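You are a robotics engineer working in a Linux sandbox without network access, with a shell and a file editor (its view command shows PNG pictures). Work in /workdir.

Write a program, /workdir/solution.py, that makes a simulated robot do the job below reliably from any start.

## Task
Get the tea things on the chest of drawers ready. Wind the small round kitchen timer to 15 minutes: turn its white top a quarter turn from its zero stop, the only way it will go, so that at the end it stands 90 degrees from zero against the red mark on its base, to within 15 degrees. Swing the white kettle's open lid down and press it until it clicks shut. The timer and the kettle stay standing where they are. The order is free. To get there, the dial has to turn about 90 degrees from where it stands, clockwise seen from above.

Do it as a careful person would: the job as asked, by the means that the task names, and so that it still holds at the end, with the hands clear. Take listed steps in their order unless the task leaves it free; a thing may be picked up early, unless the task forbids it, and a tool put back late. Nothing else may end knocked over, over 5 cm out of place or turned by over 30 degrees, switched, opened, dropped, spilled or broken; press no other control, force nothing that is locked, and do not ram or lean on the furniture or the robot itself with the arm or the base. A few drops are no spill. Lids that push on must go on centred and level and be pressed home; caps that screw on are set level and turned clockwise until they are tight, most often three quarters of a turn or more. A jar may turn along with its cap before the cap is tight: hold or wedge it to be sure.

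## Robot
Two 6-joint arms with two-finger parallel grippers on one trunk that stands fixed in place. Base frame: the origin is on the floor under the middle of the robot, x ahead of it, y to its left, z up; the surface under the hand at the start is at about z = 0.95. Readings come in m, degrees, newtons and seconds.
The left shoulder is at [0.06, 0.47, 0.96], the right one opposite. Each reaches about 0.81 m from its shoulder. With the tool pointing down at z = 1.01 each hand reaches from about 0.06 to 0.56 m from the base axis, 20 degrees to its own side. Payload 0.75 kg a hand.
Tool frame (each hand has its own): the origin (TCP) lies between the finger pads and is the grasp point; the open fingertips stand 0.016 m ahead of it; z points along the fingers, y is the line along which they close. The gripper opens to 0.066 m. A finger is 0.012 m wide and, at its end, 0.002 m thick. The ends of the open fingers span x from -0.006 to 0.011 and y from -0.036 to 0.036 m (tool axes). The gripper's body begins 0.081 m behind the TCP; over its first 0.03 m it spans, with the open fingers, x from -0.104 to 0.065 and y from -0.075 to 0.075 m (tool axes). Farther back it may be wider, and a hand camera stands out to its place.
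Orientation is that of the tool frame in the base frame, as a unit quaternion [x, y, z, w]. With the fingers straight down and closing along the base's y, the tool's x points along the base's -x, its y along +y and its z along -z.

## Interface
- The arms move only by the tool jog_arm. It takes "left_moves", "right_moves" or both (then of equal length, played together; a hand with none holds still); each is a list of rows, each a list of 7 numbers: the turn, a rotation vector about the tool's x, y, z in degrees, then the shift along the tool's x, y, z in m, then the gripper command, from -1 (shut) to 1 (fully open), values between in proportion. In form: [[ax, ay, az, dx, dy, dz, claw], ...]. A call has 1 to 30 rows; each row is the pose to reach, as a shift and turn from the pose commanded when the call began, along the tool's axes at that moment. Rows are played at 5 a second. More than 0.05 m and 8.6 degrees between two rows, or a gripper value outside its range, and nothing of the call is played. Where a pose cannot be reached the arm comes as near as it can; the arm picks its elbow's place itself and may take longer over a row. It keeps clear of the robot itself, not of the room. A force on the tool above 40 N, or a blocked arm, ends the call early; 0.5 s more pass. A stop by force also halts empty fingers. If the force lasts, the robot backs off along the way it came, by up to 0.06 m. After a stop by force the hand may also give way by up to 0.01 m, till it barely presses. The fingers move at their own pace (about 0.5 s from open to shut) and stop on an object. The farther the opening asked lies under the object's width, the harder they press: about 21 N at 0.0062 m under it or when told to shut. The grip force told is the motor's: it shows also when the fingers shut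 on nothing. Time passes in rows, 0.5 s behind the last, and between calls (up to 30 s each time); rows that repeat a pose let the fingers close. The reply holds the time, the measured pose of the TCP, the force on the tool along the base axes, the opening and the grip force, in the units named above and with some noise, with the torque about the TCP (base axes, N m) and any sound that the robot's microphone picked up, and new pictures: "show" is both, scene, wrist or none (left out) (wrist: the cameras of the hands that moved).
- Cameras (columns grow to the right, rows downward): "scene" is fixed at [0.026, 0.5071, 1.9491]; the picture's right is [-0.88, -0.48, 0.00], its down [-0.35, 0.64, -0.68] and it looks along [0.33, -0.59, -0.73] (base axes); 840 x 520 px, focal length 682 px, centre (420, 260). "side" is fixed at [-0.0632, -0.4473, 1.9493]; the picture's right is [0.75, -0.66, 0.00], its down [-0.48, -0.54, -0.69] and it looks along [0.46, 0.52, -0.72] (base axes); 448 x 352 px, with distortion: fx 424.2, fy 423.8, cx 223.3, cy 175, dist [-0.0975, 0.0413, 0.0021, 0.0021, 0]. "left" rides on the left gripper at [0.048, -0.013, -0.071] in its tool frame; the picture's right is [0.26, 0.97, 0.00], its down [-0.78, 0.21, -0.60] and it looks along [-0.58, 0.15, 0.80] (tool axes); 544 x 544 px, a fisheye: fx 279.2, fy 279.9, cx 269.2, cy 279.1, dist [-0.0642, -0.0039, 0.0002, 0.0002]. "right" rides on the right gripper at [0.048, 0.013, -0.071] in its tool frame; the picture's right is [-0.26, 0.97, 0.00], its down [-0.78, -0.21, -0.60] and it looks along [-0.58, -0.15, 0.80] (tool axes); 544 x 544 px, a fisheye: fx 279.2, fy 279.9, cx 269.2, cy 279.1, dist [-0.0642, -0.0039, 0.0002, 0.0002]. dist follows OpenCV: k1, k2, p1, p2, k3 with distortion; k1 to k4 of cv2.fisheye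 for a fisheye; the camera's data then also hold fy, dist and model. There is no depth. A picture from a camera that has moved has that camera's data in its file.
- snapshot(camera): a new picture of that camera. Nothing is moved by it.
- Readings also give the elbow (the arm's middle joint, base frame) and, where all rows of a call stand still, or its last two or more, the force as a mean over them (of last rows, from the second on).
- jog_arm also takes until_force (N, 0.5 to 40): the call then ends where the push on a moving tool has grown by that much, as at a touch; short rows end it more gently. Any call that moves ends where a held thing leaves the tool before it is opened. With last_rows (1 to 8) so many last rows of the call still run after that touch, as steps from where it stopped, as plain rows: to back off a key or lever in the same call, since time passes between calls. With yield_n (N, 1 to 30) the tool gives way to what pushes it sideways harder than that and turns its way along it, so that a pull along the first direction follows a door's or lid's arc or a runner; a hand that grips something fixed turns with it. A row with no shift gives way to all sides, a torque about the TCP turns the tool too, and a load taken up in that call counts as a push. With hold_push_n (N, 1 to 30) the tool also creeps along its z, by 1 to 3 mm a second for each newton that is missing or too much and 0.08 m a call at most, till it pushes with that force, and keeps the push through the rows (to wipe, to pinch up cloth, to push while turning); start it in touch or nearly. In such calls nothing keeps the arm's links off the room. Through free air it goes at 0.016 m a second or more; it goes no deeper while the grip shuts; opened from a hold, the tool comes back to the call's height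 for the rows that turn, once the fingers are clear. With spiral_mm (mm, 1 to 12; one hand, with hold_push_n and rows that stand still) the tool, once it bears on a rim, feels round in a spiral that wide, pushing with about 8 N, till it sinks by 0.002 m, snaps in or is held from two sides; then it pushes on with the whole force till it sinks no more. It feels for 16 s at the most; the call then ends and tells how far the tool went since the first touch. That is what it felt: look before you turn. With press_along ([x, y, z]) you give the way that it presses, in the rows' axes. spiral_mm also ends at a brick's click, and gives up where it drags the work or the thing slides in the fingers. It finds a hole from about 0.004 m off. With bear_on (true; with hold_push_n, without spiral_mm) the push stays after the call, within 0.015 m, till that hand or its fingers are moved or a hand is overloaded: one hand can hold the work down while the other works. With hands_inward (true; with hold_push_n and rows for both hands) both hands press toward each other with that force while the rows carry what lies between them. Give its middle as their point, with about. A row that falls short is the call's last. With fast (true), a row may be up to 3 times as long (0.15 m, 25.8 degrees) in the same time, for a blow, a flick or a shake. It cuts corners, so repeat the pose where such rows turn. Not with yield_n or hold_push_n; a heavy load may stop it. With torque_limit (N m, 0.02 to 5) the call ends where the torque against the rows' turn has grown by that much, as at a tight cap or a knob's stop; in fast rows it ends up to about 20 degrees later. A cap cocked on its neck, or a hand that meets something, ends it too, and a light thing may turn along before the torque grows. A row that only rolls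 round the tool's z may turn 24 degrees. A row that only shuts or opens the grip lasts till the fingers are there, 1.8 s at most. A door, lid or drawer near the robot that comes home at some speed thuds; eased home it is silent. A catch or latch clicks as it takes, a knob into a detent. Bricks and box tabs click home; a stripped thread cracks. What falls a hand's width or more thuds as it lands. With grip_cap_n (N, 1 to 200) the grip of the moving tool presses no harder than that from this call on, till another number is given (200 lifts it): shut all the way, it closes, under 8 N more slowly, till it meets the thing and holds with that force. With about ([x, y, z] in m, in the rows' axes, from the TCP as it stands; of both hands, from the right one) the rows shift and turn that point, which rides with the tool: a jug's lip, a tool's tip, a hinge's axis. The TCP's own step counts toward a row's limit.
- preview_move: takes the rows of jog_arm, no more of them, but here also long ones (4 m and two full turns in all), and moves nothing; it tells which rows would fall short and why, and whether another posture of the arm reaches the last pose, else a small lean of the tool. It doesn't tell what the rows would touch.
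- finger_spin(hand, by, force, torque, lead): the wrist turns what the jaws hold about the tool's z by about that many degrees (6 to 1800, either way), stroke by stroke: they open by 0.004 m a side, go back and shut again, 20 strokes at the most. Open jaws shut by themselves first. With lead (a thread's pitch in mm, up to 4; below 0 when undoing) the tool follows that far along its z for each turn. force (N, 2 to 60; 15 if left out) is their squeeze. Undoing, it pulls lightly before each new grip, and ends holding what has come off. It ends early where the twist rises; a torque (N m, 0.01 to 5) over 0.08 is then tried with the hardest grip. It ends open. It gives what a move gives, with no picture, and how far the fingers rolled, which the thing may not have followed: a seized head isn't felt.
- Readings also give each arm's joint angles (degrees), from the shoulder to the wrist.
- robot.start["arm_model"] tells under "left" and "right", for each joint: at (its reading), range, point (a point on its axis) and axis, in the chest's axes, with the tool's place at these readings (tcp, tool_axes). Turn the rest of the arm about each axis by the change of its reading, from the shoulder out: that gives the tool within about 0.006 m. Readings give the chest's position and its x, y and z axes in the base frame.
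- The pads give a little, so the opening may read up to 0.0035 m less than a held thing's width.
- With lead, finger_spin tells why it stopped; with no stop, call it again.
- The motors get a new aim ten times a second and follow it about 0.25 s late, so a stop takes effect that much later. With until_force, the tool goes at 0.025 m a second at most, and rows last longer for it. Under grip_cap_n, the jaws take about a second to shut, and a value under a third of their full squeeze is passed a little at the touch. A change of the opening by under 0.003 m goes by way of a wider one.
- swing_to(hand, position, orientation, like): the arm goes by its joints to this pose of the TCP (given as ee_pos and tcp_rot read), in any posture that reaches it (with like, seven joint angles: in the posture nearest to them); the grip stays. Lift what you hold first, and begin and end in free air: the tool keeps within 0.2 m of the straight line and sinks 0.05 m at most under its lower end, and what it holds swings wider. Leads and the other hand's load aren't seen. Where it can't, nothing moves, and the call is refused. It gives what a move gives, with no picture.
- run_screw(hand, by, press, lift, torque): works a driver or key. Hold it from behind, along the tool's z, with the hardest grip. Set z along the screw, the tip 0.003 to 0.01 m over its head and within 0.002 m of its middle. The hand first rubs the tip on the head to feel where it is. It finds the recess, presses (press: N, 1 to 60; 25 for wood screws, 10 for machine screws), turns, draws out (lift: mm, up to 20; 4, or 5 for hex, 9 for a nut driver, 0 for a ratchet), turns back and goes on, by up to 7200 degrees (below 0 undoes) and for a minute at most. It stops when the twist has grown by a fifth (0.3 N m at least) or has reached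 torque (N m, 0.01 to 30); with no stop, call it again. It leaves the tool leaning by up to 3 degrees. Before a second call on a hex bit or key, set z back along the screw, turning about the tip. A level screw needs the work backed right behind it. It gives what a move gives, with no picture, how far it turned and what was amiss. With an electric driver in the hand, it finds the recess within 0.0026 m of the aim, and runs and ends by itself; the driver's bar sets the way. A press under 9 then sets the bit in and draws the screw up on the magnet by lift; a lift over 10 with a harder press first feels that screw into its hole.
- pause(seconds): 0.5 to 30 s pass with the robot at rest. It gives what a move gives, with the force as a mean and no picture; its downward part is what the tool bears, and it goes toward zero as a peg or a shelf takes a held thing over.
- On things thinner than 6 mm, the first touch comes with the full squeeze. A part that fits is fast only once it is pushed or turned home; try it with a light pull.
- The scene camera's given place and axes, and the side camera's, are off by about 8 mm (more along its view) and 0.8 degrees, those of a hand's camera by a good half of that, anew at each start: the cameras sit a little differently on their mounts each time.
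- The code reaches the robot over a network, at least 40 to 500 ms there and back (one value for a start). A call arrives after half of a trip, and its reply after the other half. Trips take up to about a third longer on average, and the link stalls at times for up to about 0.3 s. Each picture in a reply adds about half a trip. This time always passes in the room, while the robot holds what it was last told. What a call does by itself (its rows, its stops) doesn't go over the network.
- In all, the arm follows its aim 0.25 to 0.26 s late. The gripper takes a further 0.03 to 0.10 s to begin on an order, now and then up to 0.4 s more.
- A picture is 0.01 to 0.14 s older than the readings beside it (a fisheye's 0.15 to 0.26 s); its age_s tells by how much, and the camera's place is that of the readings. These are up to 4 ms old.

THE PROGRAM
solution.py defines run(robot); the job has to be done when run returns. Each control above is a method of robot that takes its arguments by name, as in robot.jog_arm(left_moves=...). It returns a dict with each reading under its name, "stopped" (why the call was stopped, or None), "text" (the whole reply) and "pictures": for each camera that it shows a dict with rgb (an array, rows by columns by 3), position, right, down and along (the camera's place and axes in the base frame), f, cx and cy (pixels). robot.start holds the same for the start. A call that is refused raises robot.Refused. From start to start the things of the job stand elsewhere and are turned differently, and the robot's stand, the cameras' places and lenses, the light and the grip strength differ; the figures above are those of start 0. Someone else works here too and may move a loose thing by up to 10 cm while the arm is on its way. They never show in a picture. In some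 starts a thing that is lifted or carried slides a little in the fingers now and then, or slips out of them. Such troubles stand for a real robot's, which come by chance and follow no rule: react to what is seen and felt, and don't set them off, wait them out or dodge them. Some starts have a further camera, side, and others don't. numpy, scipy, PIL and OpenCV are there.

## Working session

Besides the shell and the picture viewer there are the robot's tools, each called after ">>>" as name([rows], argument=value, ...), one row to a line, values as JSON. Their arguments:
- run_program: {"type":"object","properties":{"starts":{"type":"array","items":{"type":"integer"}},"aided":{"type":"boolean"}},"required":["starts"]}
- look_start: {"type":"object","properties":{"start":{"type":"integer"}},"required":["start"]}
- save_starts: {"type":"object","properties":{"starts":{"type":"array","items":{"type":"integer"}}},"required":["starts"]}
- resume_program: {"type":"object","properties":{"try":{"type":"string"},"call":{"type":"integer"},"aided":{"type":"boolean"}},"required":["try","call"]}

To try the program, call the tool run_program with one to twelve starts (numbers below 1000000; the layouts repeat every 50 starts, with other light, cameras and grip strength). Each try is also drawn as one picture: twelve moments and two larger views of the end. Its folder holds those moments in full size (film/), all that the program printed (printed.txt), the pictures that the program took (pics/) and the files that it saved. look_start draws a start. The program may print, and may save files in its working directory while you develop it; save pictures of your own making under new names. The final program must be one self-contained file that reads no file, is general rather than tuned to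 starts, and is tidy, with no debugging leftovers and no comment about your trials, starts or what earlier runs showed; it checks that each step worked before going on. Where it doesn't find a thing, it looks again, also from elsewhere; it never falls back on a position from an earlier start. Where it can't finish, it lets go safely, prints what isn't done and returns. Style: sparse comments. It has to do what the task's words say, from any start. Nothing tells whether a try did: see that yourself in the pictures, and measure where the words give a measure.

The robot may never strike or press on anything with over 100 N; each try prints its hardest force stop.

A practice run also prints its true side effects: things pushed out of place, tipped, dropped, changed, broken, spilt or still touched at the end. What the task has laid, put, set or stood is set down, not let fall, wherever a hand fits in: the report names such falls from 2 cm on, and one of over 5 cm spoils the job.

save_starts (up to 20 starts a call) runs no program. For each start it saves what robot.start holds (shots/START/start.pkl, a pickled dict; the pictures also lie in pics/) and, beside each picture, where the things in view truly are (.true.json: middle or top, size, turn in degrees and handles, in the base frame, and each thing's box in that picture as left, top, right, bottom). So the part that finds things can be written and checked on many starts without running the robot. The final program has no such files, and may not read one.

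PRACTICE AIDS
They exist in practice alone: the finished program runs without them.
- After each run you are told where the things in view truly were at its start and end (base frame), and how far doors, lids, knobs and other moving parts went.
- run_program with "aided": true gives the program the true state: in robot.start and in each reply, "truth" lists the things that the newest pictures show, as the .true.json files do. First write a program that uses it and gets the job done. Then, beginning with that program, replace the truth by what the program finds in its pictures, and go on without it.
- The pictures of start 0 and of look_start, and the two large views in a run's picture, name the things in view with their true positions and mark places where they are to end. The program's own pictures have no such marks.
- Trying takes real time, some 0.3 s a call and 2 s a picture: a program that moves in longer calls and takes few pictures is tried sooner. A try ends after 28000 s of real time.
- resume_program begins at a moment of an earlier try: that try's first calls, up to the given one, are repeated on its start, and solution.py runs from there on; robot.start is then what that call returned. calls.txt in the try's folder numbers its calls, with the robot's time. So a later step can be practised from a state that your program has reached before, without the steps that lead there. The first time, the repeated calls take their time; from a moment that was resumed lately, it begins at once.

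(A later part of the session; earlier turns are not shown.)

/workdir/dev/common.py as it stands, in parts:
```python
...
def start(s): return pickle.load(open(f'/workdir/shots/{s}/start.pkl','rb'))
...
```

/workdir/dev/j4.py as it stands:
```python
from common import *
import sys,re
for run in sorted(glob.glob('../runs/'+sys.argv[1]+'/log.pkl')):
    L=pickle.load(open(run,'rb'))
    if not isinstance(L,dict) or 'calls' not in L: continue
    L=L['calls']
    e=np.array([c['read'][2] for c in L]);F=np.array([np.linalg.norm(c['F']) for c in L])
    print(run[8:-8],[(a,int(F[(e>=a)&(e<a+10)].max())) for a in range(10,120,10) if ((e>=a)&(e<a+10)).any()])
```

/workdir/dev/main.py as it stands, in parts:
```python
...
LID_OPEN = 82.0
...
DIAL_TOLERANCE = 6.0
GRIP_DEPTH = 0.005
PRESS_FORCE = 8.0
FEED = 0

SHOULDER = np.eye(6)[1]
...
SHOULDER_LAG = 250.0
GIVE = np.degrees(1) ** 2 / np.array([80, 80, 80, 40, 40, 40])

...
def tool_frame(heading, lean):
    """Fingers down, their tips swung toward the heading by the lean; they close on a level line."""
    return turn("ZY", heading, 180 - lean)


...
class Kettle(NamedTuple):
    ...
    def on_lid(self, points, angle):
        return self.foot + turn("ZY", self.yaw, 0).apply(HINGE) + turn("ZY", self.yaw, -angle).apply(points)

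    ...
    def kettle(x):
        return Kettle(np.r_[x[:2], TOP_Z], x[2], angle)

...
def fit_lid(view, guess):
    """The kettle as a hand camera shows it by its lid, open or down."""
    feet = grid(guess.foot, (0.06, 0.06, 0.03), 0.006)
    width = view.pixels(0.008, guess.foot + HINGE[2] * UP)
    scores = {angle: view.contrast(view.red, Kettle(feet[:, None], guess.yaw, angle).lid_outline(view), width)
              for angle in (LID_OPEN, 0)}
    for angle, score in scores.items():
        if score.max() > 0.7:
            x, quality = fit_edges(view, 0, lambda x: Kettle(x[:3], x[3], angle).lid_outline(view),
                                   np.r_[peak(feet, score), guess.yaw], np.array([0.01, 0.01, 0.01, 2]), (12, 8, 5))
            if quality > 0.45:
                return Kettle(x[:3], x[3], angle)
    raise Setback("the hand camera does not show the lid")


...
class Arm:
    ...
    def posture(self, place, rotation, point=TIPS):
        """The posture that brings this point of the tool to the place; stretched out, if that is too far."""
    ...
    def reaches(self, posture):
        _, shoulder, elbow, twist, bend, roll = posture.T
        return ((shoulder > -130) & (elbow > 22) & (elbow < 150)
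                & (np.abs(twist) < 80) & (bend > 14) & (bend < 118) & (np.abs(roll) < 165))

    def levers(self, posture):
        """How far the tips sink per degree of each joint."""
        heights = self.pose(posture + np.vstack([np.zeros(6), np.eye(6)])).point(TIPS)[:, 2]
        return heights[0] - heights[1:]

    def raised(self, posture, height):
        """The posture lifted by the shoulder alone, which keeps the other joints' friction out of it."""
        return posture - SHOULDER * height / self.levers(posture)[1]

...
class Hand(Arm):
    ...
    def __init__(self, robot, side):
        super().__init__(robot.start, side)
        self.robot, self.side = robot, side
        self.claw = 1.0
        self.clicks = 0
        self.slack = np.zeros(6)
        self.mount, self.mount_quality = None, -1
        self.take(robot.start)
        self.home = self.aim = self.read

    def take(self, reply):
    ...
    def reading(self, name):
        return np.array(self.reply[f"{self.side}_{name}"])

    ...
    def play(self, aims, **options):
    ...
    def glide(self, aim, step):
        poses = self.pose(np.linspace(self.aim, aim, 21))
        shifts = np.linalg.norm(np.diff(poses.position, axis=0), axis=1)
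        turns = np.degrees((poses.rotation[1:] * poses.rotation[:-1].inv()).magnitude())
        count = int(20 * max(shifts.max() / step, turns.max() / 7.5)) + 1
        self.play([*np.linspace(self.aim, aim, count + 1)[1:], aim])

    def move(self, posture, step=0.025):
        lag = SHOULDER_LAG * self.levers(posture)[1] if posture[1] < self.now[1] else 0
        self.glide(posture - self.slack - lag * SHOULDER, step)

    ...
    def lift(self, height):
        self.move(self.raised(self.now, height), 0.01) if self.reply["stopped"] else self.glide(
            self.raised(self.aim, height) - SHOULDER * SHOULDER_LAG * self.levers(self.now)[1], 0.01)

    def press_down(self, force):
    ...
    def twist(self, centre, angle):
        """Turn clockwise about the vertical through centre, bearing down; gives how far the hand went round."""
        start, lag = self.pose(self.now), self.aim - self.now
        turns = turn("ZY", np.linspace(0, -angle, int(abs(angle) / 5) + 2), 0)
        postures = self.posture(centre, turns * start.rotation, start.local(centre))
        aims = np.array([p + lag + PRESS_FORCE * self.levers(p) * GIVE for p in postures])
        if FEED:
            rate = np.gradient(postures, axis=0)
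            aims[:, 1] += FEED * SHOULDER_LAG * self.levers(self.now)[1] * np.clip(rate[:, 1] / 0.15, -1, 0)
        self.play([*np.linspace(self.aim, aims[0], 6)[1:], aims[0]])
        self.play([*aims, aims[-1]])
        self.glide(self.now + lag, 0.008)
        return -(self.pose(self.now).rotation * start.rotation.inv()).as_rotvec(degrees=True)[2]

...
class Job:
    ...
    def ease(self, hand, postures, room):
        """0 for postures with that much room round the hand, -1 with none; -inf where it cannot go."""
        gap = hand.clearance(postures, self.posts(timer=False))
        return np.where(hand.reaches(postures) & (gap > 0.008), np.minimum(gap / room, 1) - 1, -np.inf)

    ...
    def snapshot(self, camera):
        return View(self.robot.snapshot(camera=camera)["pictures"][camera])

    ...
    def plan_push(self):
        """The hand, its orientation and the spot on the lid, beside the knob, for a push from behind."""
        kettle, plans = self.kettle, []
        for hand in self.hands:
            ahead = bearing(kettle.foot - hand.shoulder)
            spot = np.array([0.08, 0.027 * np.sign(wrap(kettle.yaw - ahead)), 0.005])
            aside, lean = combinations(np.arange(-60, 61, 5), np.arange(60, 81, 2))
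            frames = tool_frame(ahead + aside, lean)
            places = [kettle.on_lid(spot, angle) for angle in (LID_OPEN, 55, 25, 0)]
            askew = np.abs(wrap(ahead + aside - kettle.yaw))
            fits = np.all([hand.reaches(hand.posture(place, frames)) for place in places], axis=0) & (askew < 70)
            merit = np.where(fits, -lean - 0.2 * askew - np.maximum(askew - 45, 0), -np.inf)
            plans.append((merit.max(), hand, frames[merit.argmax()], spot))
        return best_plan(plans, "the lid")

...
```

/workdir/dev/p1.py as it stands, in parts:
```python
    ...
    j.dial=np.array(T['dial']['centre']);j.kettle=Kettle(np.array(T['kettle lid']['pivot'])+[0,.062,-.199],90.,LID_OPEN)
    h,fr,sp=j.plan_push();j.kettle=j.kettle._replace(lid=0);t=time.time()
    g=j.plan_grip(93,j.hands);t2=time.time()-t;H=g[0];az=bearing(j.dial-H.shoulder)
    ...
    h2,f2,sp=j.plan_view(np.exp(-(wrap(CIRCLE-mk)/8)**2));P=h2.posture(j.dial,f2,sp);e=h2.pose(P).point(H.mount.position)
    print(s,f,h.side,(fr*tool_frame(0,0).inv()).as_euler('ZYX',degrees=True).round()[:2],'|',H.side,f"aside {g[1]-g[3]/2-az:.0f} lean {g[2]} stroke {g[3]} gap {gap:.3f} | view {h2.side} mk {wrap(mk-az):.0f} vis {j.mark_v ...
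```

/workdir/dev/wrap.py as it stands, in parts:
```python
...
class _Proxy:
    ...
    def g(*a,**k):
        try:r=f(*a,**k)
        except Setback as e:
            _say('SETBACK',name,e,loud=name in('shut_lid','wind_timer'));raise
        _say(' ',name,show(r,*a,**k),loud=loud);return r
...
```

```bash
cd /workdir/dev; python3 - <<'E'
s=open('main.py').read()
def rep(a,b):
    global s
    assert s.count(a)==1,(a,s.count(a));s=s.replace(a,b)
rep("GRIP_DEPTH = 0.005\nPRESS_FORCE = 8.0\nFEED = 0\n","GRIP_DEPTH = 0.004\n")
rep("np.array([80, 80, 80, 40, 40, 40])","np.array([200, 200, 200, 100, 100, 100])")
rep("(elbow > 22)","(elbow > 26)")
rep('''    def levers(self, posture):''','''    def strain(self, posture):
        """From 0 to 1 as the arm nears full stretch, where its friction reads as a large force."""
        return np.clip((44 - posture[..., 2]) / 18, 0, 1)

    def levers(self, posture):''')
rep('''        self.slack = np.zeros(6)
        self.mount, self.mount_quality = None, -1
''','''        self.slack = np.zeros(6)
        self.sinking_lag = 0.0
        self.picture = self.mount = None
        self.mount_quality = -1
''')
rep('''        self.play([*np.linspace(self.aim, aim, count + 1)[1:], aim])
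''','''        before = self.read
        self.play([*np.linspace(self.aim, aim, count + 1)[1:], aim])
        if self.read[1] > before[1] + 1:
            self.sinking_lag = self.aim[1] - self.read[1]
''')
rep('''        self.move(self.raised(self.now, height), 0.01) if self.reply["stopped"] else self.glide(
            self.raised(self.aim, height) - SHOULDER * SHOULDER_LAG * self.levers(self.now)[1], 0.01)
''','''        self.move(self.raised(self.now, height), 0.01)
''')
rep('''        aims = np.array([p + lag + PRESS_FORCE * self.levers(p) * GIVE for p in postures])
        if FEED:
            rate = np.gradient(postures, axis=0)
            aims[:, 1] += FEED * SHOULDER_LAG * self.levers(self.now)[1] * np.clip(rate[:, 1] / 0.15, -1, 0)
''','''        levers = self.levers(self.now)
        rising = np.clip(-np.gradient(postures[:, 1]) / 0.15, 0, 1)
        aims = postures + lag
        aims[:, 1] = postures[:, 1] + self.sinking_lag - rising * SHOULDER_LAG * levers[1]
        # Much more than this, and the pads slide down onto the base.
        aims += min(0.42 * self.reading("finger_force"), 10) * levers * GIVE
''')
rep("                return Kettle(x[:3], x[3], angle)\n","                return Kettle(x[:3], guess.yaw, angle)\n")
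rep('''        return np.where(hand.reaches(postures) & (gap > 0.008), np.minimum(gap / room, 1) - 1, -np.inf)''',
'''        ease = np.minimum(gap / room, 1) - 1 - hand.strain(postures)
        return np.where(hand.reaches(postures) & (gap > 0.008), ease, -np.inf)''')
rep('''"""0 for postures with that much room round the hand, -1 with none; -inf where it cannot go."""''','''"""0 for easy postures with that much room round the hand, else less; -inf where it cannot go."""''')
rep('''            places = [kettle.on_lid(spot, angle) for angle in (LID_OPEN, 55, 25, 0)]
''','''            path = [hand.posture(kettle.on_lid(spot, angle), frames) for angle in (LID_OPEN, 55, 25, 0)]
''')
rep('''            fits = np.all([hand.reaches(hand.posture(place, frames)) for place in places], axis=0) & (askew < 70)
            merit = np.where(fits, -lean - 0.2 * askew - np.maximum(askew - 45, 0), -np.inf)
''','''            fits = np.all([hand.reaches(postures) for postures in path], axis=0) & (askew < 70)
            cost = lean + 0.2 * askew + np.maximum(askew - 45, 0) + 40 * hand.strain(np.array(path)).max(axis=0)
            merit = np.where(fits, -cost, -np.inf)
''')
open('main.py','w').write(s)
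s=open('p1.py').read()
s=s.replace("h,fr,sp=j.plan_push();","h,fr,sp=j.plan_push();el=h.posture(j.kettle.on_lid(sp,0),fr)[2];").replace("[:2],'|',H.side,","[:2],round(el),'|',H.side,round(H.posture(j.dial,tool_frame(g[1]-np.linspace(0,g[3],10),g[2]))[:,2].min()),").replace("print(s,f,","print(s,").replace(" t {t1:.2f} {t2:.2f}","")
open('p1.py','w').write(s)
E
python3 p1.py
```

```text
0 right [ 55. -60.] 53 | left 64 aside 0 lean 0.0 stroke 93.0 gap 0.110 | view left mk -87 vis 1.00 gap 0.054 [-0.08  0.    0.04]
1 right [ 51. -76.] 49 | right 49 aside 0 lean 0.0 stroke 93.0 gap 0.045 | view right mk 168 vis 1.00 gap 0.054 [-0.08  0.    0.04]
2 right [ 55. -60.] 53 | right 48 aside -20 lean 15.0 stroke 93.0 gap 0.026 | view left mk 0 vis 1.00 gap 0.039 [-0.06   0.     0.055]
3 right [ 48. -66.] 51 | right 58 aside 60 lean 0.0 stroke 93.0 gap 0.027 | view right mk 118 vis 1.00 gap 0.054 [-0.08  0.    0.04]
4 right [ 48. -66.] 51 | right 67 aside 70 lean 0.0 stroke 93.0 gap 0.035 | view right mk -108 vis 1.00 gap 0.054 [-0.08  0.    0.04]
5 right [ 51. -76.] 49 | left 52 aside -90 lean 0.0 stroke 93.0 gap 0.023 | view left mk -61 vis 1.00 gap 0.054 [-0.08  0.    0.04]
6 right [ 51. -76.] 49 | right 45 aside -20 lean 15.0 stroke 93.0 gap 0.024 | view right mk -59 vis 0.61 gap 0.032 [-0.08  0.    0.04]
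7 right [ 47. -68.] 52 | right 44 aside -10 lean 22.5 stroke 46.5 gap 0.030 | view left mk 0 vis 1.00 gap 0.045 [-0.06   0.     0.055]
8 right [ 55. -60.] 53 | right 43 aside -0 lean 15.0 stroke 93.0 gap 0.057 | view left mk 0 vis 1.00 gap 0.044 [-0.06   0.     0.055]
9 right [ 48. -66.] 51 | left 46 aside 10 lean 17.5 stroke 93.0 gap 0.024 | view right mk 0 vis 0.97 gap 0.036 [-0.035  0.     0.065]
10 right [ 55. -60.] 53 | left 44 aside 10 lean 42.5 stroke 93.0 gap 0.029 | view right mk 0 vis 0.99 gap 0.036 [-0.035  0.     0.065]
11 right [ 48. -66.] 51 | left 44 aside 0 lean 5.0 stroke 93.0 gap 0.053 | view right mk 0 vis 1.00 gap 0.044 [-0.06   0.     0.055]
12 right [ 48. -66.] 51 | right 45 aside 0 lean 2.5 stroke 93.0 gap 0.037 | view left mk 0 vis 1.00 gap 0.044 [-0.06   0.     0.055]
13 right [ 48. -66.] 51 | right 64 aside 50 lean 0.0 stroke 93.0 gap 0.027 | view right mk -143 vis 1.00 gap 0.054 [-0.08  0.    0.04]
14 right [ 48. -66.] 51 | left 47 aside -80 lean 0.0 stroke 93.0 gap 0.029 | view left mk -150 vis 1.00 gap 0.054 [-0.08  0.    0.04]
15 right [ 48. -66.] 51 | left 59 aside 0 lean 0.0 stroke 93.0 gap 0.044 | view left mk 17 vis 0.71 gap 0.054 [-0.08  0.    0.04]
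16 right [ 55. -60.] 53 | right 45 aside -0 lean 12.5 stroke 93.0 gap 0.023 | view left mk 0 vis 1.00 gap 0.044 [-0.06   0.     0.055]
17 right [ 48. -66.] 51 | left 45 aside 0 lean 15.0 stroke 93.0 gap 0.053 | view right mk 0 vis 1.00 gap 0.044 [-0.06   0.     0.055]
18 right [ 51. -76.] 49 | right 57 aside 60 lean 0.0 stroke 93.0 gap 0.033 | view right mk 0 vis 0.59 gap 0.037 [-0.08  0.    0.04]
19 right [ 48. -66.] 51 | left 52 aside 0 lean 10.0 stroke 93.0 gap 0.026 | view left mk 96 vis 1.00 gap 0.054 [-0.08  0.    0.04]
20 right [ 48. -66.] 51 | left 74 aside 0 lean 0.0 stroke 93.0 gap 0.103 | view left mk -158 vis 1.00 gap 0.054 [-0.08  0.    0.04]
21 right [ 48. -66.] 51 | left 63 aside 0 lean 0.0 stroke 93.0 gap 0.066 | view left mk -67 vis 1.00 gap 0.054 [-0.08  0.    0.04]
22 right [ 55. -60.] 53 | right 54 aside -20 lean 17.5 stroke 93.0 gap 0.027 | view right mk 80 vis 1.00 gap 0.054 [-0.08  0.    0.04]
23 right [ 48. -66.] 51 | left 45 aside 0 lean 12.5 stroke 93.0 gap 0.073 | view right mk 0 vis 1.00 gap 0.054 [-0.08  0.    0.04]
24 right [ 48. -66.] 51 | right 47 aside 0 lean 0.0 stroke 93.0 gap 0.065 | view left mk 0 vis 1.00 gap 0.044 [-0.06   0.     0.055]
25 right [ 55. -60.] 53 | left 72 aside 0 lean 0.0 stroke 93.0 gap 0.128 | view left mk 147 vis 1.00 gap 0.054 [-0.08  0.    0.04]
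26 right [ 55. -60.] 53 | left 66 aside 0 lean 0.0 stroke 93.0 gap 0.104 | view left mk 97 vis 1.00 gap 0.054 [-0.08  0.    0.04]
27 right [ 55. -60.] 53 | right 69 aside 60 lean 0.0 stroke 93.0 gap 0.026 | view right mk -111 vis 1.00 gap 0.054 [-0.08  0.    0.04]
28 right [ 48. -66.] 51 | left 67 aside 0 lean 0.0 stroke 93.0 gap 0.071 | view left mk 135 vis 1.00 gap 0.054 [-0.08  0.    0.04]
29 right [ 48. -66.] 51 | left 46 aside -50 lean 0.0 stroke 93.0 gap 0.027 | view left mk 42 vis 0.74 gap 0.035 [-0.08  0.    0.04]
30 right [ 48. -66.] 51 | left 48 aside -60 lean 0.0 stroke 93.0 gap 0.026 | view left mk -158 vis 1.00 gap 0.054 [-0.08  0.    0.04]
31 right [ 51. -76.] 49 | right 50 aside 0 lean 0.0 stroke 93.0 gap 0.053 | view right mk -84 vis 1.00 gap 0.052 [-0.08  0.    0.04]
32 right [ 51. -76.] 49 | left 95 aside 0 lean 0.0 stroke 93.0 gap 0.147 | view left mk -73 vis 1.00 gap 0.054 [-0.08  0.    0.04]
33 right [ 48. -66.] 51 | left 70 aside 0 lean 0.0 stroke 93.0 gap 0.104 | view left mk -170 vis 1.00 gap 0.054 [-0.08  0.    0.04]
34 right [ 48. -66.] 51 | right 73 aside 0 lean 0.0 stroke 93.0 gap 0.104 | view right mk 30 vis 1.00 gap 0.054 [-0.08  0.    0.04]
35 right [ 48. -66.] 51 | left 47 aside 10 lean 20.0 stroke 93.0 gap 0.027 | view right mk 0 vis 0.97 gap 0.036 [-0.035  0.     0.065]
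36 right [ 51. -76.] 49 | left 81 aside 0 lean 0.0 stroke 93.0 gap 0.092 | view left mk 1 vis 1.00 gap 0.054 [-0.08  0.    0.04]
37 right [ 51. -76.] 49 | left 83 aside 0 lean 0.0 stroke 93.0 gap 0.094 | view left mk -79 vis 1.00 gap 0.054 [-0.08  0.    0.04]
38 right [ 47. -68.] 52 | left 46 aside 0 lean 17.5 stroke 93.0 gap 0.071 | view right mk -22 vis 1.00 gap 0.036 [-0.035  0.     0.065]
39 right [ 55. -60.] 53 | right 45 aside -0 lean 5.0 stroke 93.0 gap 0.039 | view left mk 0 vis 1.00 gap 0.044 [-0.06   0.     0.055]
```

```bash
cd /workdir; cat dev/main.py dev/wrap.py > solution.py
```

```text
(no output)
```

>>> run_program(starts=[0,8,10,6], aided=true)

```text
start 0: the program ran to its end; ended at 107 s after 67 calls; force stops 0; side effects: none; picture: runs/010_start0/film.png
truly, at the start (base frame, m): dial middle [0.299, 0.093, 0.998], turned to 0.0 degrees (shut 0.0, open 355.0); kettle lid middle [0.551, -0.113, 1.206], turned to 81.8 degrees (shut 0.0, open 82.0); sponge middle [0.355, -0.416, 0.966]; wood cleaner bottle trigger middle [0.565, -0.473, 1.175], turned to -0.0 degrees (shut 0.0, open 20.0); wood cleaner bottle middle [0.565, -0.51, 1.085], turned -90.0 degrees; kitchen timer middle [0.299, 0.093, 0.967], turned -55.0 degrees; kettle switch middle [0.453, -0.115, 0.972], turned to 0.0 degrees (shut 0.0, open 14.0)
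truly, at the end (base frame, m): dial middle [0.299, 0.093, 0.998], turned to 90.1 degrees (shut 0.0, open 355.0); kettle lid middle [0.551, -0.063, 1.149], turned to -0.0 degrees (shut 0.0, open 82.0); sponge middle [0.355, -0.416, 0.966]; wood cleaner bottle trigger middle [0.565, -0.473, 1.175], turned to -0.0 degrees (shut 0.0, open 20.0); wood cleaner bottle middle [0.565, -0.51, 1.085], turned -90.0 degrees; kitchen timer middle [0.299, 0.093, 0.967], turned -56.0 degrees; kettle switch middle [0.453, -0.115, 0.972], turned to 0.0 degrees (shut 0.0, open 14.0)
truly, parts that move: dial turns from 0 (shut) to 355 (open) degrees: 0 at the start, 0 to 92.3 on the way, 90.1 at the end; kettle lid turns from 0 (shut) to 82 (open) degrees: 81.8 at the start, -0 to 81.8 on the way, -0 at the end; wood cleaner bottle trigger turns from 0 (shut) to 20 (open) degrees: -0 at the start, -0 to -0 on the way, -0 at the end; kettle switch turns from 0 (shut) to 14 (open) degrees: 0 at the start, 0 to 0 on the way, 0 at the end; top chest drawer slides from 0 (shut) to 343 (open) mm: 0 at the start, 0 to 0 on the way, 0 at the end
Done: shutting the kettle's lid.
  read_dial 0.0 mark -145 true [[0.0], [-55.0]] pics 11 t 56.7
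  turn_dial left head -13 lean 0.0 stroke 93
  read_dial 91.0 mark -146 true [[91.1], [-56.0]] pics 15 t 97.4
Done: winding the timer.

start 8: the program ran to its end; ended at 115 s after 73 calls; force stops 0; side effects: none; picture: runs/010_start8/film.png
truly, at the start (base frame, m): dial middle [0.34, -0.005, 0.998], turned to 0.0 degrees (shut 0.0, open 355.0); kettle lid middle [0.551, -0.113, 1.206], turned to 81.8 degrees (shut 0.0, open 82.0); sponge middle [0.355, -0.328, 0.966]; wood cleaner bottle trigger middle [0.565, -0.473, 1.175], turned to -0.0 degrees (shut 0.0, open 20.0); wood cleaner bottle middle [0.565, -0.51, 1.085], turned -90.0 degrees; kettle switch middle [0.453, -0.115, 0.972], turned to 0.0 degrees (shut 0.0, open 14.0)
truly, at the end (base frame, m): dial middle [0.341, -0.005, 0.998], turned to 91.8 degrees (shut 0.0, open 355.0); kettle lid middle [0.551, -0.063, 1.149], turned to -0.0 degrees (shut 0.0, open 82.0); sponge middle [0.355, -0.328, 0.966]; wood cleaner bottle trigger middle [0.565, -0.473, 1.175], turned to -0.0 degrees (shut 0.0, open 20.0); wood cleaner bottle middle [0.565, -0.51, 1.085], turned -90.0 degrees; kettle switch middle [0.453, -0.116, 0.972], turned to 0.0 degrees (shut 0.0, open 14.0)
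truly, parts that move: dial turns from 0 (shut) to 355 (open) degrees: 0 at the start, 0 to 93.4 on the way, 91.8 at the end; kettle lid turns from 0 (shut) to 82 (open) degrees: 81.8 at the start, -0 to 81.8 on the way, -0 at the end; wood cleaner bottle trigger turns from 0 (shut) to 20 (open) degrees: -0 at the start, -0 to -0 on the way, -0 at the end; kettle switch turns from 0 (shut) to 14 (open) degrees: 0 at the start, 0 to 0 on the way, 0 at the end; top chest drawer slides from 0 (shut) to 343 (open) mm: 0 at the start, 0 to 0 on the way, 0 at the end
Done: shutting the kettle's lid.
  read_dial 0.0 mark 48 true [[0.0], [139.0]] pics 15 t 72.1
  turn_dial left head -13 lean 20.0 stroke 93
  read_dial 92.0 mark 49 true [[92.4], [140.0]] pics 19 t 108.9
Done: winding the timer.

start 10: the program ran to its end; ended at 109 s after 67 calls; force stops 0; side effects: none; picture: runs/010_start10/film.png
truly, at the start (base frame, m): dial middle [0.397, -0.017, 0.998], turned to 0.0 degrees (shut 0.0, open 355.0); kettle lid middle [0.551, -0.113, 1.206], turned to 81.8 degrees (shut 0.0, open 82.0); sponge middle [0.355, -0.398, 0.966]; wood cleaner bottle trigger middle [0.565, -0.473, 1.175], turned to -0.0 degrees (shut 0.0, open 20.0); wood cleaner bottle middle [0.565, -0.51, 1.085], turned -90.0 degrees; kettle switch middle [0.453, -0.115, 0.972], turned to 0.0 degrees (shut 0.0, open 14.0)
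truly, at the end (base frame, m): dial middle [0.398, -0.018, 0.998], turned to 87.7 degrees (shut 0.0, open 355.0); kettle lid middle [0.551, -0.063, 1.149], turned to -0.0 degrees (shut 0.0, open 82.0); sponge middle [0.355, -0.398, 0.966]; wood cleaner bottle trigger middle [0.565, -0.473, 1.175], turned to -0.0 degrees (shut 0.0, open 20.0); wood cleaner bottle middle [0.565, -0.51, 1.085], turned -90.0 degrees; kettle switch middle [0.453, -0.115, 0.972], turned to 0.0 degrees (shut 0.0, open 14.0)
truly, parts that move: dial turns from 0 (shut) to 355 (open) degrees: 0 at the start, 0 to 90.9 on the way, 87.7 at the end; kettle lid turns from 0 (shut) to 82 (open) degrees: 81.8 at the start, -0 to 81.8 on the way, -0 at the end; wood cleaner bottle trigger turns from 0 (shut) to 20 (open) degrees: -0 at the start, -0 to -0 on the way, -0 at the end; kettle switch turns from 0 (shut) to 14 (open) degrees: 0 at the start, 0 to 0 on the way, 0 at the end; top chest drawer slides from 0 (shut) to 343 (open) mm: 0 at the start, 0 to 0 on the way, 0 at the end; second chest drawer slides from 0 (shut) to 343 (open) mm: 0 at the start, 0 to 0 on the way, 0 at the end
Done: shutting the kettle's lid.
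  read_dial 0.0 mark -134 true [[0.0], [-44.0]] pics 12 t 63.5
  turn_dial left head 1 lean 45.0 stroke 93
  read_dial 88.0 mark -137 true [[88.7], [-46.0]] pics 16 t 98.9
Done: winding the timer.

start 6: the program ran to its end; ended at 107 s after 58 calls; force stops 0; side effects: none; picture: runs/010_start6/film.png
truly, at the start (base frame, m): dial middle [0.412, -0.083, 0.998], turned to 0.0 degrees (shut 0.0, open 355.0); kettle lid middle [0.551, -0.013, 1.206], turned to 81.8 degrees (shut 0.0, open 82.0); sponge middle [0.394, -0.4, 0.966]; wood cleaner bottle trigger middle [0.565, -0.373, 1.175], turned to -0.0 degrees (shut 0.0, open 20.0); wood cleaner bottle middle [0.565, -0.41, 1.085], turned -90.0 degrees; kitchen timer middle [0.412, -0.083, 0.967], turned 79.0 degrees
truly, at the end (base frame, m): dial middle [0.411, -0.085, 0.998], turned to 91.6 degrees (shut 0.0, open 355.0); kettle lid middle [0.55, 0.037, 1.149], turned to -0.0 degrees (shut 0.0, open 82.0); sponge middle [0.394, -0.4, 0.966]; wood cleaner bottle trigger middle [0.565, -0.373, 1.175], turned to -0.0 degrees (shut 0.0, open 20.0); wood cleaner bottle middle [0.565, -0.41, 1.085], turned -90.0 degrees; kitchen timer middle [0.411, -0.085, 0.967], turned 80.0 degrees
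truly, parts that move: dial turns from 0 (shut) to 355 (open) degrees: 0 at the start, 0 to 93.5 on the way, 91.6 at the end; kettle lid turns from 0 (shut) to 82 (open) degrees: 81.8 at the start, -0 to 81.8 on the way, -0 at the end; wood cleaner bottle trigger turns from 0 (shut) to 20 (open) degrees: -0 at the start, -0 to -0 on the way, -0 at the end; kettle switch turns from 0 (shut) to 14 (open) degrees: 0 at the start, 0 to 0 on the way, 0 at the end; top chest drawer slides from 0 (shut) to 343 (open) mm: 0 at the start, 0 to 0 on the way, 0 at the end; second chest drawer slides from 0 (shut) to 343 (open) mm: 0 at the start, 0 to 0 on the way, 0 at the end
Done: shutting the kettle's lid.
  read_dial 1.0 mark -10 true [[0.0], [79.0]] pics 11 t 63.2
  turn_dial right head 94 lean 15.0 stroke 92
  read_dial 92.0 mark -10 true [[92.1], [80.0]] pics 15 t 101.1
Done: winding the timer.
```

View /workdir/runs/010_start10/film.png

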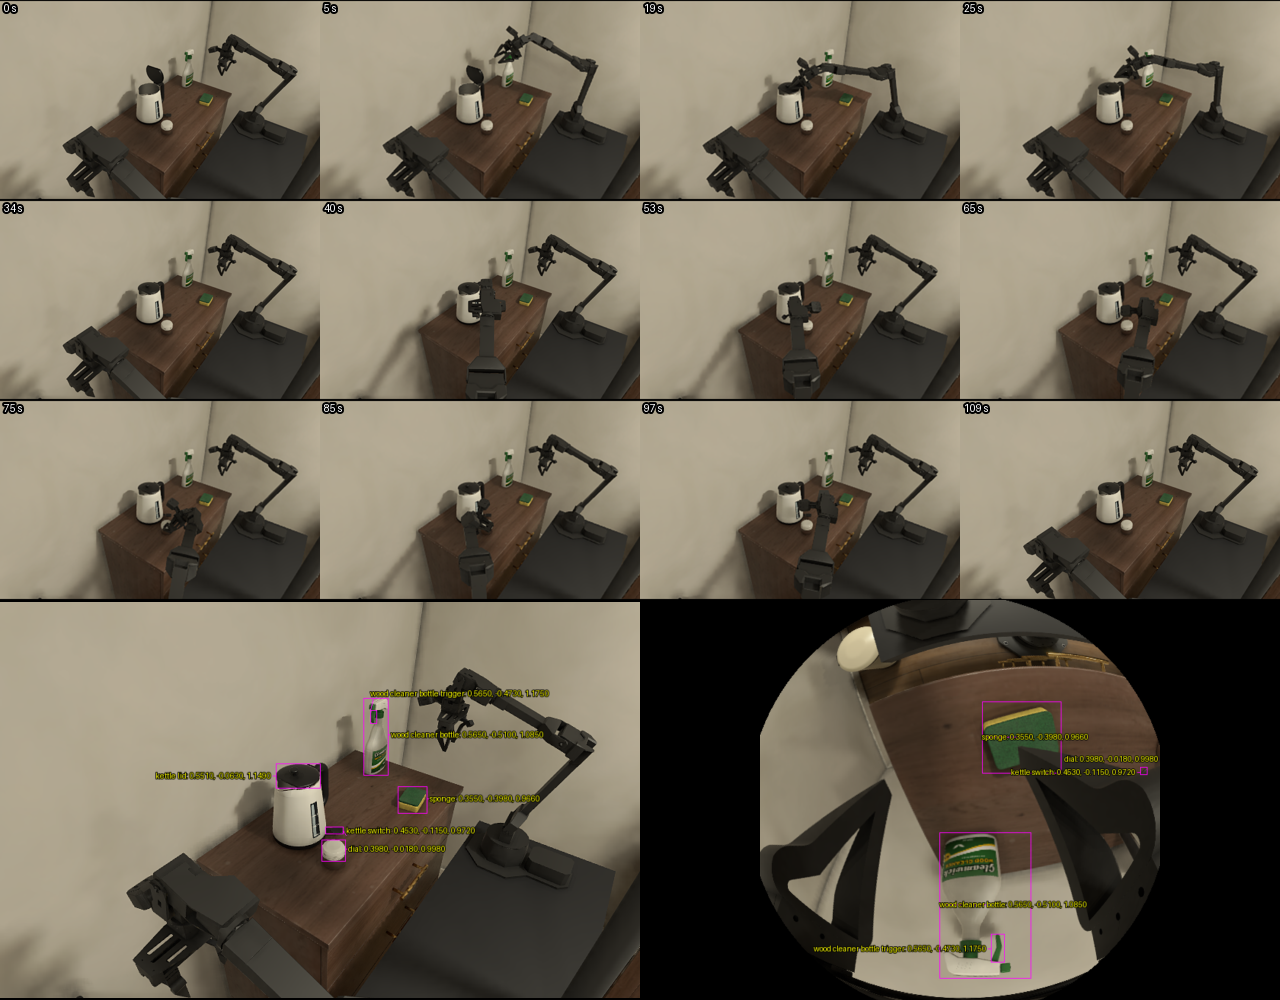

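```bash
cd /workdir; grep -v -e fit_edges runs/010_start6/trace.txt | cut -c1-170 | sed -n 1,42p; cd dev; python3 j4.py '010*'
```

```text
   0.0 pic 0 scene [[[0.412, -0.083, 0.998], 0.0], [[0.551, -0.013, 1.206], 81.8], [[0.412, -0.083, 0.967], 79.0, 0]]
   0.0   survey (True, True) Kettle(foot=array([0.5369, 0.0515, 0.95  ]), yaw=np.float64(90.00750103077891), lid=82.0) [ 0.3995 -0.0782  0.998 ]
   0.0   plan_push right [ 53. -76.  -0.]
   1.8   renew_aim r tips [ 0.3005 -0.4705  1.1426] lead [-0.  0.  0.] rv [0.1 0.3 0. ] F [0.1 0.2 5.6] Tz 0.01 w 0.0662 0.1 dq [-0.  0.] el 79
   6.4   play r tips [ 0.4546 -0.1144  1.2548] lead [-0.3  2.2  7.7] rv [ 52.5 -75.   -0.1] F [-8.4 -7.2 -4.2] Tz 0.19 w 0.0662 0.1 dq [ 0.2 -1. ] el 75
   6.4 pic 1 right [[[0.412, -0.083, 0.998], 0.0], [[0.551, -0.013, 1.206], 81.8], [[0.412, -0.083, 0.967], 79.0, 0]]
   6.4   fit_mount [ 0.045   0.0113 -0.0649] 0.94
   6.4   fit_lid Kettle(foot=array([0.5637, 0.0541, 0.9377]), yaw=np.float64(90.00750103077891), lid=82.0)
   6.4   plan_push right [ 56. -80.  -0.]
   8.7   play r tips [ 0.5189 -0.0658  1.2202] lead [ 0.8 -1.3 10. ] rv [ 55.9 -78.8   0.6] F [-13.8  -6.9  -4.7] Tz 0.32 w 0.0662 0.0 dq [-0.2 -0.9] el 65
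   8.7 pic 2 right [[[0.412, -0.083, 0.998], 0.0], [[0.551, -0.013, 1.206], 81.8], [[0.412, -0.083, 0.967], 79.0, 0]]
   8.7   fit_lid Kettle(foot=array([0.5562, 0.0531, 0.9414]), yaw=np.float64(90.00750103077891), lid=82.0)
  10.8   play r tips [ 0.5202 -0.0663  1.2215] lead [-0.5 -0.8  8.7] rv [ 55.8 -79.    0.4] F [-8.9 -6.9 -4.2] Tz 0.33 w 0.0 25.3 dq [-0.2 -0.7] el 65
  12.7   play r tips [ 0.5308 -0.0275  1.2138] lead [-1.6 -0.   9.7] rv [ 55.1 -78.8   0.9] F [-12.5 -11.3  -5.5] Tz 0.3 w 0.0 25.9 dq [-0.3 -0.6] el 57
  15.5 TEXT jog_arm ['heard: click']
  15.5   play r tips [0.531  0.014  1.2059] lead [-1.8 -0.3 11.1] rv [ 55.5 -78.7   0.5] F [-14.4 -12.   -5.5] Tz 0.25 w 0.0 25.5 dq [-0.3 -0.8] el 50
  17.6   play r tips [0.5309 0.0378 1.1924] lead [-1.7  0.8 12.1] rv [ 55.5 -78.6   0.5] F [-14.4 -12.8  -4.8] Tz 0.26 w 0.0 26.0 dq [-0.2 -1.1] el 46
  19.8   play r tips [0.531  0.0577 1.1722] lead [-1.8  0.1 12.1] rv [ 55.7 -78.6   0.4] F [-15.4 -14.7  -2.8] Tz 0.23 w 0.0 25.8 dq [-0.4 -0.8] el 45
  21.9   play r tips [0.5309 0.0658 1.1658] lead [-1.6  3.2 -6.4] rv [ 59.3 -80.5  -3.5] F [ 4.   0.4 11.7] Tz -0.14 w 0.0 25.2 dq [0.4 0.2] el 46
  25.7   play r tips [0.5296 0.0664 1.1659] lead [-0.4  2.7 -6.4] rv [ 60.  -80.8  -4. ] F [-0.7 -2.8 11. ] Tz -0.24 w 0.0 25.9 dq [ 0.5 -0.2] el 46
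  29.2   play r tips [0.5084 0.0464 1.2407] lead [ -9.1 -11.   37.9] rv [ 84.  -86.4 -27.9] F [12.5 11.6  0.4] Tz 0.01 w 0.0 25.2 dq [-2.6 -1.1] el 48
  30.2   renew_aim r tips [0.509  0.0474 1.2379] lead [-0.6 -1.   2.8] rv [ 85.1 -86.1 -28.9] F [0.3 0.9 4.6] Tz -0.15 w 0.0 25.7 dq [-0.2 -0. ] el 48
  32.6   play r tips [ 0.4883 -0.0999  1.2429] lead [-8.7 -7.5 21.5] rv [ 57.1 -80.2  -1.1] F [14.8 10.5  5.1] Tz -0.33 w 0.0 25.9 dq [-2.2 -0.2] el 74
  34.2   play r tips [ 0.4877 -0.1001  1.2421] lead [-8.1 -7.3 22.2] rv [ 57.2 -80.   -0.9] F [10.3  7.4 -0.1] Tz -0.29 w 0.0656 0.1 dq [-2.1 -0.2] el 74
  34.2 pic 3 right [[[0.412, -0.083, 0.998], 0.0], [[0.55, 0.037, 1.149], -0.0], [[0.412, -0.083, 0.967], 79.0, 0]]
  34.2   fit_lid Kettle(foot=array([0.5515, 0.0449, 0.9397]), yaw=np.float64(90.00750103077891), lid=0)
  34.2   shut_lid ok
  39.6   play r tips [ 0.302  -0.4682  1.1413] lead [-5.2 -2.3  5.7] rv [0.5 0.2 0. ] F [11.9  1.9  8. ] Tz 0.07 w 0.0656 0.0 dq [-1.2 -0.2] el 80
  39.6 pic 4 scene [[[0.412, -0.083, 0.998], 0.0], [[0.55, 0.037, 1.149], -0.0], [[0.412, -0.083, 0.967], 79.0, 0]]
  39.6   survey (True, True) Kettle(foot=array([0.5373, 0.0509, 0.95  ]), yaw=np.float64(90.005156033353), lid=0) [ 0.399  -0.0775  0.998 ]
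  39.6   plan_grip right head 96 lean 15.0 stroke 93
  41.6   renew_aim r tips [ 0.3017 -0.4683  1.1411] lead [0.3 0.1 0.2] rv [0.3 0.3 0. ] F [ 0.6 -0.9  5. ] Tz 0.01 w 0.0656 0.1 dq [-0. -0.] el 80
  46.1   play r tips [ 0.359  -0.1246  1.1559] lead [0.9 1.9 5.5] rv [ 49.1 -19.2   0.1] F [ -9.8 -11.5 -10. ] Tz 0.06 w 0.0656 0.1 dq [ 0.3 -1.3] el 47
  46.1 pic 5 scene [[[0.412, -0.083, 0.998], 0.0], [[0.55, 0.037, 1.149], -0.0], [[0.412, -0.083, 0.967], 79.0, 0]]
  46.1   survey (True, True) Kettle(foot=array([0.537 , 0.0519, 0.95  ]), yaw=np.float64(89.99789623292862), lid=0) [ 0.3995 -0.0782  0.998 ]
  46.1 pic 6 right [[[0.412, -0.083, 0.998], 0.0], [[0.55, 0.037, 1.149], -0.0], [[0.412, -0.083, 0.967], 79.0, 0]]
  46.1   sight seen [ -6.1 -19.  171.9] dial [ 0.4166 -0.0874  0.9969] slack [-0.1 -0.6 -0. ]
  49.0   play r tips [ 0.3886 -0.1155  1.1022] lead [ 1.3 -0.6  1.8] rv [ 47.2 -19.3   0. ] F [0.3 0.7 6.6] Tz 0.0 w 0.0656 0.1 dq [-0.3  0.3] el 55
  49.0 pic 7 right [[[0.412, -0.083, 0.998], 0.0], [[0.55, 0.037, 1.149], -0.0], [[0.412, -0.083, 0.967], 79.0, 0]]
  49.0   sight seen [ -2.3  -0.4 112.5] dial [ 0.412  -0.0833  0.9969] slack [ 0.8 -0.6 -0. ]
  51.0   play r tips [ 0.4007 -0.0971  1.0531] lead [-0.   1.4  5.5] rv [ 47.7 -14.3  -0.1] F [ -9.2 -11.6  -6.4] Tz 0.01 w 0.0656 0.1 dq [-0.2 -0.7] el 52
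  51.0 pic 8 right [[[0.412, -0.083, 0.998], 0.0], [[0.55, 0.037, 1.149], -0.0], [[0.412, -0.083, 0.967], 79.0, 0]]
010_start0 [(40, 23), (50, 26), (60, 19), (70, 13), (80, 15), (90, 14)]
010_start10 [(40, 24), (50, 24), (60, 19), (70, 14)]
010_start6 [(40, 21), (50, 26), (60, 20), (70, 18)]
010_start8 [(40, 28), (50, 26), (60, 23), (70, 15), (80, 19)]
```

```bash
cd /workdir; ls runs/010_start6/film runs/010_start0/film | tr '\n' ' '; for s in 0 8 10; do grep -v -e fit_edges runs/010_start$s/trace.txt | grep -A6 -B3 'click' | cut -c1-150; grep fit_lid runs/010_start$s/trace.txt | cut -c1-70; echo; done; head -20 runs/010_start6/calls.txt | cut -c1-120
```

```text
runs/010_start0/film: 00_0s.png 01_5s.png 02_18s.png 03_30s.png 04_36s.png 05_42s.png 06_47s.png 07_59s.png 08_70s.png 09_85s.png 10_96s.png 11_107s.png  runs/010_start6/film: 00_0s.png 01_6s.png 02_20s.png 03_33s.png 04_40s.png 05_46s.png 06_53s.png 07_63s.png 08_76s.png 09_89s.png 10_100s.png 11_107s.png    7.4   fit_lid Kettle(foot=array([ 0.5549, -0.0597,  0.9396]), yaw=np.float64(90.99610502218529), lid=82.0)
   9.2   play r tips [ 0.5214 -0.1633  1.2486] lead [-1.5  1.4  4.8] rv [ 49.9 -59.3  -0.4] F [-0.2 -1.   3. ] Tz 0.12 w 0.0 14.5 dq [-0.1 -0.4] el 49
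  10.9   play r tips [ 0.5294 -0.1436  1.2183] lead [-0.1  2.8  3.6] rv [ 49.1 -59.5   0.3] F [3.7 1.2 8.6] Tz 0.08 w 0.0 14.9 dq [ 0.2 -0.7] el 54
  13.5 TEXT jog_arm ['heard: click']
  13.5   play r tips [ 0.5287 -0.1013  1.205 ] lead [-0.3  1.6 10.2] rv [ 49.1 -58.7   0.5] F [-12.9  -9.8  -8. ] Tz 0.16 w 0.0 15.3 dq [ 0.  -1.2] el
  15.6   play r tips [ 0.5281 -0.0753  1.1933] lead [-0.2  0.6  9.5] rv [ 49.3 -58.8   0.5] F [-10.5  -8.4  -6. ] Tz 0.13 w 0.0 15.4 dq [-0.1 -1.1] el
  17.6   play r tips [ 0.5278 -0.0559  1.1781] lead [-0.1  0.4  4.7] rv [ 49.5 -59.4   0.1] F [4.8 1.6 7.9] Tz 0.13 w 0.0 14.9 dq [-0.  -0.5] el 50
  19.7   play r tips [ 0.5264 -0.0433  1.1595] lead [ 1.2 -0.9 -2. ] rv [ 49.7 -60.4  -0.1] F [ 5.9  5.3 13.7] Tz 0.08 w 0.0 15.2 dq [ 0.2 -0.2] el 53
  23.4   play r tips [ 0.5259 -0.0421  1.1591] lead [ 1.8 -2.  -1.4] rv [ 49.1 -61.4   0.4] F [13.  11.3 20. ] Tz 0.08 w 0.0 15.4 dq [ 0.6 -1.5] el 55
  26.6   play r tips [ 0.4997 -0.063   1.231 ] lead [-7.5 -7.  32.8] rv [ 52.  -68.4  -2.8] F [14.2  9.6  5.6] Tz -0.02 w 0.0 14.7 dq [-1.6 -2.5] el 5
   5.4   fit_lid Kettle(foot=array([ 0.564 , -0.0532,  0.9347]), yaw=n
   7.4   fit_lid Kettle(foot=array([ 0.5549, -0.0597,  0.9396]), yaw=n
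  31.2   fit_lid Kettle(foot=array([ 0.5508, -0.0604,  0.9432]), yaw=n

   7.2   fit_lid Kettle(foot=array([ 0.5592, -0.0525,  0.9424]), yaw=np.float64(90.05175338602236), lid=82.0)
   8.9   play r tips [ 0.5136 -0.1554  1.2578] lead [-2.5  0.4  4.4] rv [ 50.7 -61.4   0.2] F [-0.6 -2.2  2.9] Tz 0.15 w 0.0 25.9 dq [-0.5  0.1] el 50
  10.7   play r tips [ 0.532  -0.1347  1.2225] lead [0.2 1.5 2.1] rv [ 50.8 -61.4   0. ] F [3.9 0.9 8.7] Tz 0.1 w 0.0 26.0 dq [-0.1  0. ] el 53
  13.3 TEXT jog_arm ['heard: click']
  13.3   play r tips [ 0.5343 -0.0933  1.2084] lead [-2.3  1.4  9.6] rv [ 50.6 -60.6   0.5] F [-17.8 -12.7 -11.5] Tz 0.16 w 0.0 26.2 dq [-0.6 -0.2] el
  15.3   play r tips [ 0.5322 -0.0681  1.1948] lead [-0.2  1.  10.7] rv [ 50.7 -60.5   0.4] F [-17.8 -13.6 -11.4] Tz 0.19 w 0.0 25.6 dq [-0.2 -0.9] el
  17.4   play r tips [ 0.5336 -0.0483  1.1809] lead [-1.6  0.5  4.6] rv [ 51.2 -61.3  -0.2] F [ 3.3 -0.2  6.9] Tz 0.16 w 0.0 26.0 dq [-0.5  0.2] el 48
  19.4   play r tips [ 0.5336 -0.0375  1.1603] lead [-1.5  0.8 -0.2] rv [ 50.8 -61.8  -0.1] F [ 3.2  2.2 10.1] Tz 0.1 w 0.0 25.8 dq [-0.3  0.6] el 52
  23.0   play r tips [ 0.5337 -0.0343  1.1598] lead [-1.5 -2.2  0.7] rv [ 50.8 -63.3   0. ] F [10.2  9.6 16.3] Tz 0.04 w 0.0 25.4 dq [ 0.  -0.9] el 53
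  26.2   play r tips [ 0.5099 -0.0544  1.2301] lead [-10.   -7.5  35.4] rv [ 55.  -70.2  -4.6] F [19.3 14.6 10.9] Tz 0.11 w 0.0 25.7 dq [-1.9 -2.5] el
   5.1   fit_lid Kettle(foot=array([ 0.556 , -0.0445,  0.9459]), yaw=n
   7.2   fit_lid Kettle(foot=array([ 0.5592, -0.0525,  0.9424]), yaw=n
  30.8   fit_lid Kettle(foot=array([ 0.5416, -0.0582,  0.9515]), yaw=n

   6.9   fit_lid Kettle(foot=array([ 0.5595, -0.0544,  0.9423]), yaw=np.float64(89.6425288303992), lid=82.0)
   8.5   play r tips [ 0.5161 -0.1604  1.2501] lead [-0.8  1.6  6.8] rv [ 49.9 -58.8   0.1] F [-14.7  -8.6 -11.9] Tz 0.06 w 0.0 16.7 dq [-0.1 -0.5] el
  10.2   play r tips [ 0.5325 -0.1363  1.2233] lead [-0.5  1.5  1.3] rv [ 49.5 -59.6   0.4] F [ 1.2 -0.3  6.3] Tz 0.2 w 0.0 15.8 dq [-0.1  0.1] el 51
  12.8 TEXT jog_arm ['heard: click']
  12.8   play r tips [ 0.5328 -0.0942  1.2095] lead [-0.7  0.5  8.3] rv [ 49.8 -58.7   0.2] F [-16.  -11.2 -10.4] Tz 0.17 w 0.0 15.6 dq [-0.3 -0.5] el
  14.7   play r tips [ 0.5335 -0.0705  1.1955] lead [-1.2  1.8 10. ] rv [ 49.9 -58.7   0. ] F [-15.3 -13.2  -9.7] Tz 0.16 w 0.0 16.1 dq [-0.1 -1. ] el
  16.7   play r tips [ 0.5346 -0.0519  1.1805] lead [-2.2  2.3  4.9] rv [ 50.2 -59.3  -0.1] F [-0.8 -3.1  4. ] Tz 0.19 w 0.0 15.9 dq [-0.2 -0.2] el 46
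  18.7   play r tips [ 0.5342 -0.0381  1.1606] lead [-1.6 -0.2 -0.5] rv [ 50.1 -60.1  -0.2] F [3.9 2.  9.7] Tz 0.11 w 0.0 15.7 dq [-0.3  0.5] el 49
  22.2   play r tips [ 0.5341 -0.0362  1.1605] lead [-1.4 -1.9 -0. ] rv [ 49.9 -61.5   0. ] F [ 5.3  4.4 11.4] Tz -0.1 w 0.0 15.6 dq [ 0.2 -1.1] el 51
  25.4   play r tips [ 0.5102 -0.055   1.2312] lead [-9.9 -9.  34.8] rv [ 53.7 -68.   -4. ] F [18.  13.3 11. ] Tz 0.12 w 0.0 16.1 dq [-2.3 -1.7] el 52
   5.2   fit_lid Kettle(foot=array([ 0.5603, -0.0497,  0.9383]), yaw=n
   6.9   fit_lid Kettle(foot=array([ 0.5595, -0.0544,  0.9423]), yaw=n
  29.7   fit_lid Kettle(foot=array([ 0.5441, -0.0588,  0.9478]), yaw=n

1 0.1 s snapshot
2 1.8 s swing_to
3 6.4 s jog_arm
4 6.6 s snapshot
5 8.7 s jog_arm
6 8.9 s snapshot
7 10.8 s jog_arm
8 12.7 s jog_arm
9 15.5 s jog_arm
10 17.6 s jog_arm
11 19.8 s jog_arm
12 21.9 s jog_arm
13 25.7 s jog_arm
14 29.2 s jog_arm
15 30.2 s swing_to
16 32.6 s jog_arm
17 34.2 s jog_arm
18 34.4 s snapshot
19 39.6 s jog_arm
20 39.8 s snapshot
```

```bash
cd /workdir; python3 -c "
import cv2,numpy as np
a=[cv2.imread(f) for f in ('runs/010_start6/film/02_20s.png','runs/010_start0/film/02_18s.png','runs/010_start10/film/02_19s.png')]
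print(a[0].shape)
cv2.imwrite('dev/m0.png',np.hstack([cv2.resize(i[130:290,330:500],None,fx=3,fy=3,interpolation=cv2.INTER_CUBIC) for i in a]).astype(float).__pow__(.7).__mul__(6).clip(0,255))"
```

```text
(400, 640, 3)[ WARN:0@0.061] global loadsave.cpp:1063 imwrite_ Unsupported depth image for selected encoder is fallbacked to CV_8U.
```

View /workdir/dev/m0.png

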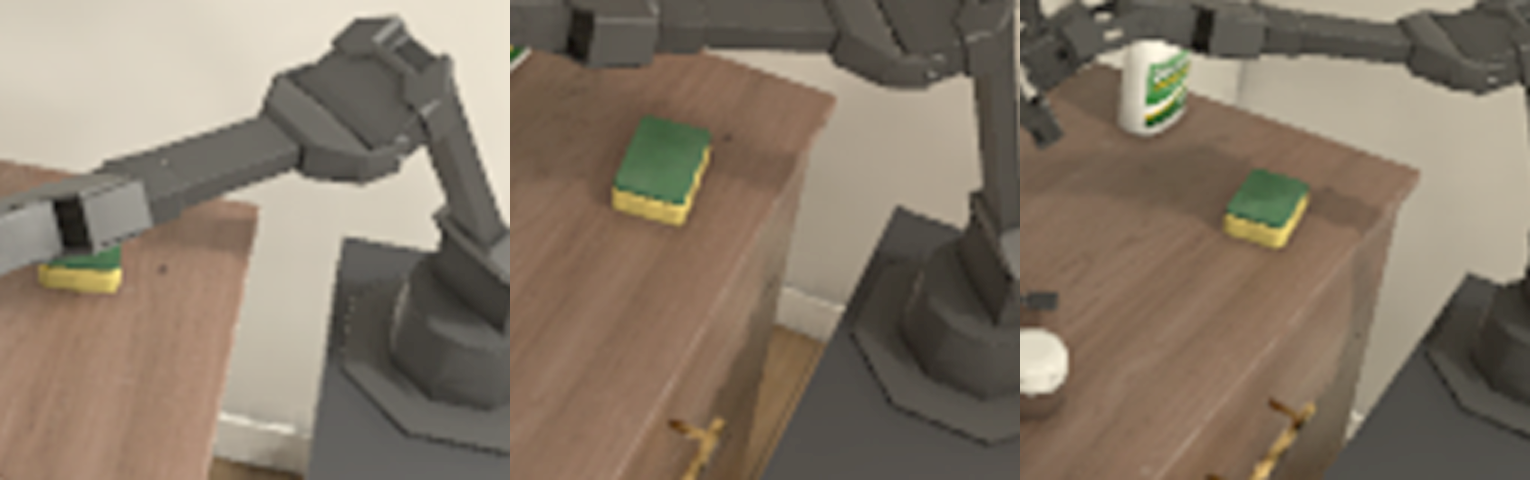

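```bash
cd /workdir; cat > solution.py <<'E'
import cv2, numpy as np
def run(robot):
    out=[]
    p=np.array(robot.start['right_ee_pos'])
    for c in ('scene','side','right'):
        try: d=robot.snapshot(camera=c)['pictures'][c]
        except robot.Refused: continue
        im=np.array(d['rgb'])
        if c!='right':
            q=np.array([d['right'],d['down'],d['along']])@(p-d['position']);u,v=(q[:2]/q[2]*d['f']+[d['cx'],d['cy']]).astype(int);r=int(.16*d['f']/q[2])
            im=im[max(v-r,0):v+r,max(u-r,0):u+r]
        out.append(cv2.resize(im,(500,500),interpolation=cv2.INTER_CUBIC))
    cv2.imwrite('press.png',(255*(np.hstack(out)[...,::-1]/255)**.6).astype(np.uint8))
E
```

```text
(no output)
```

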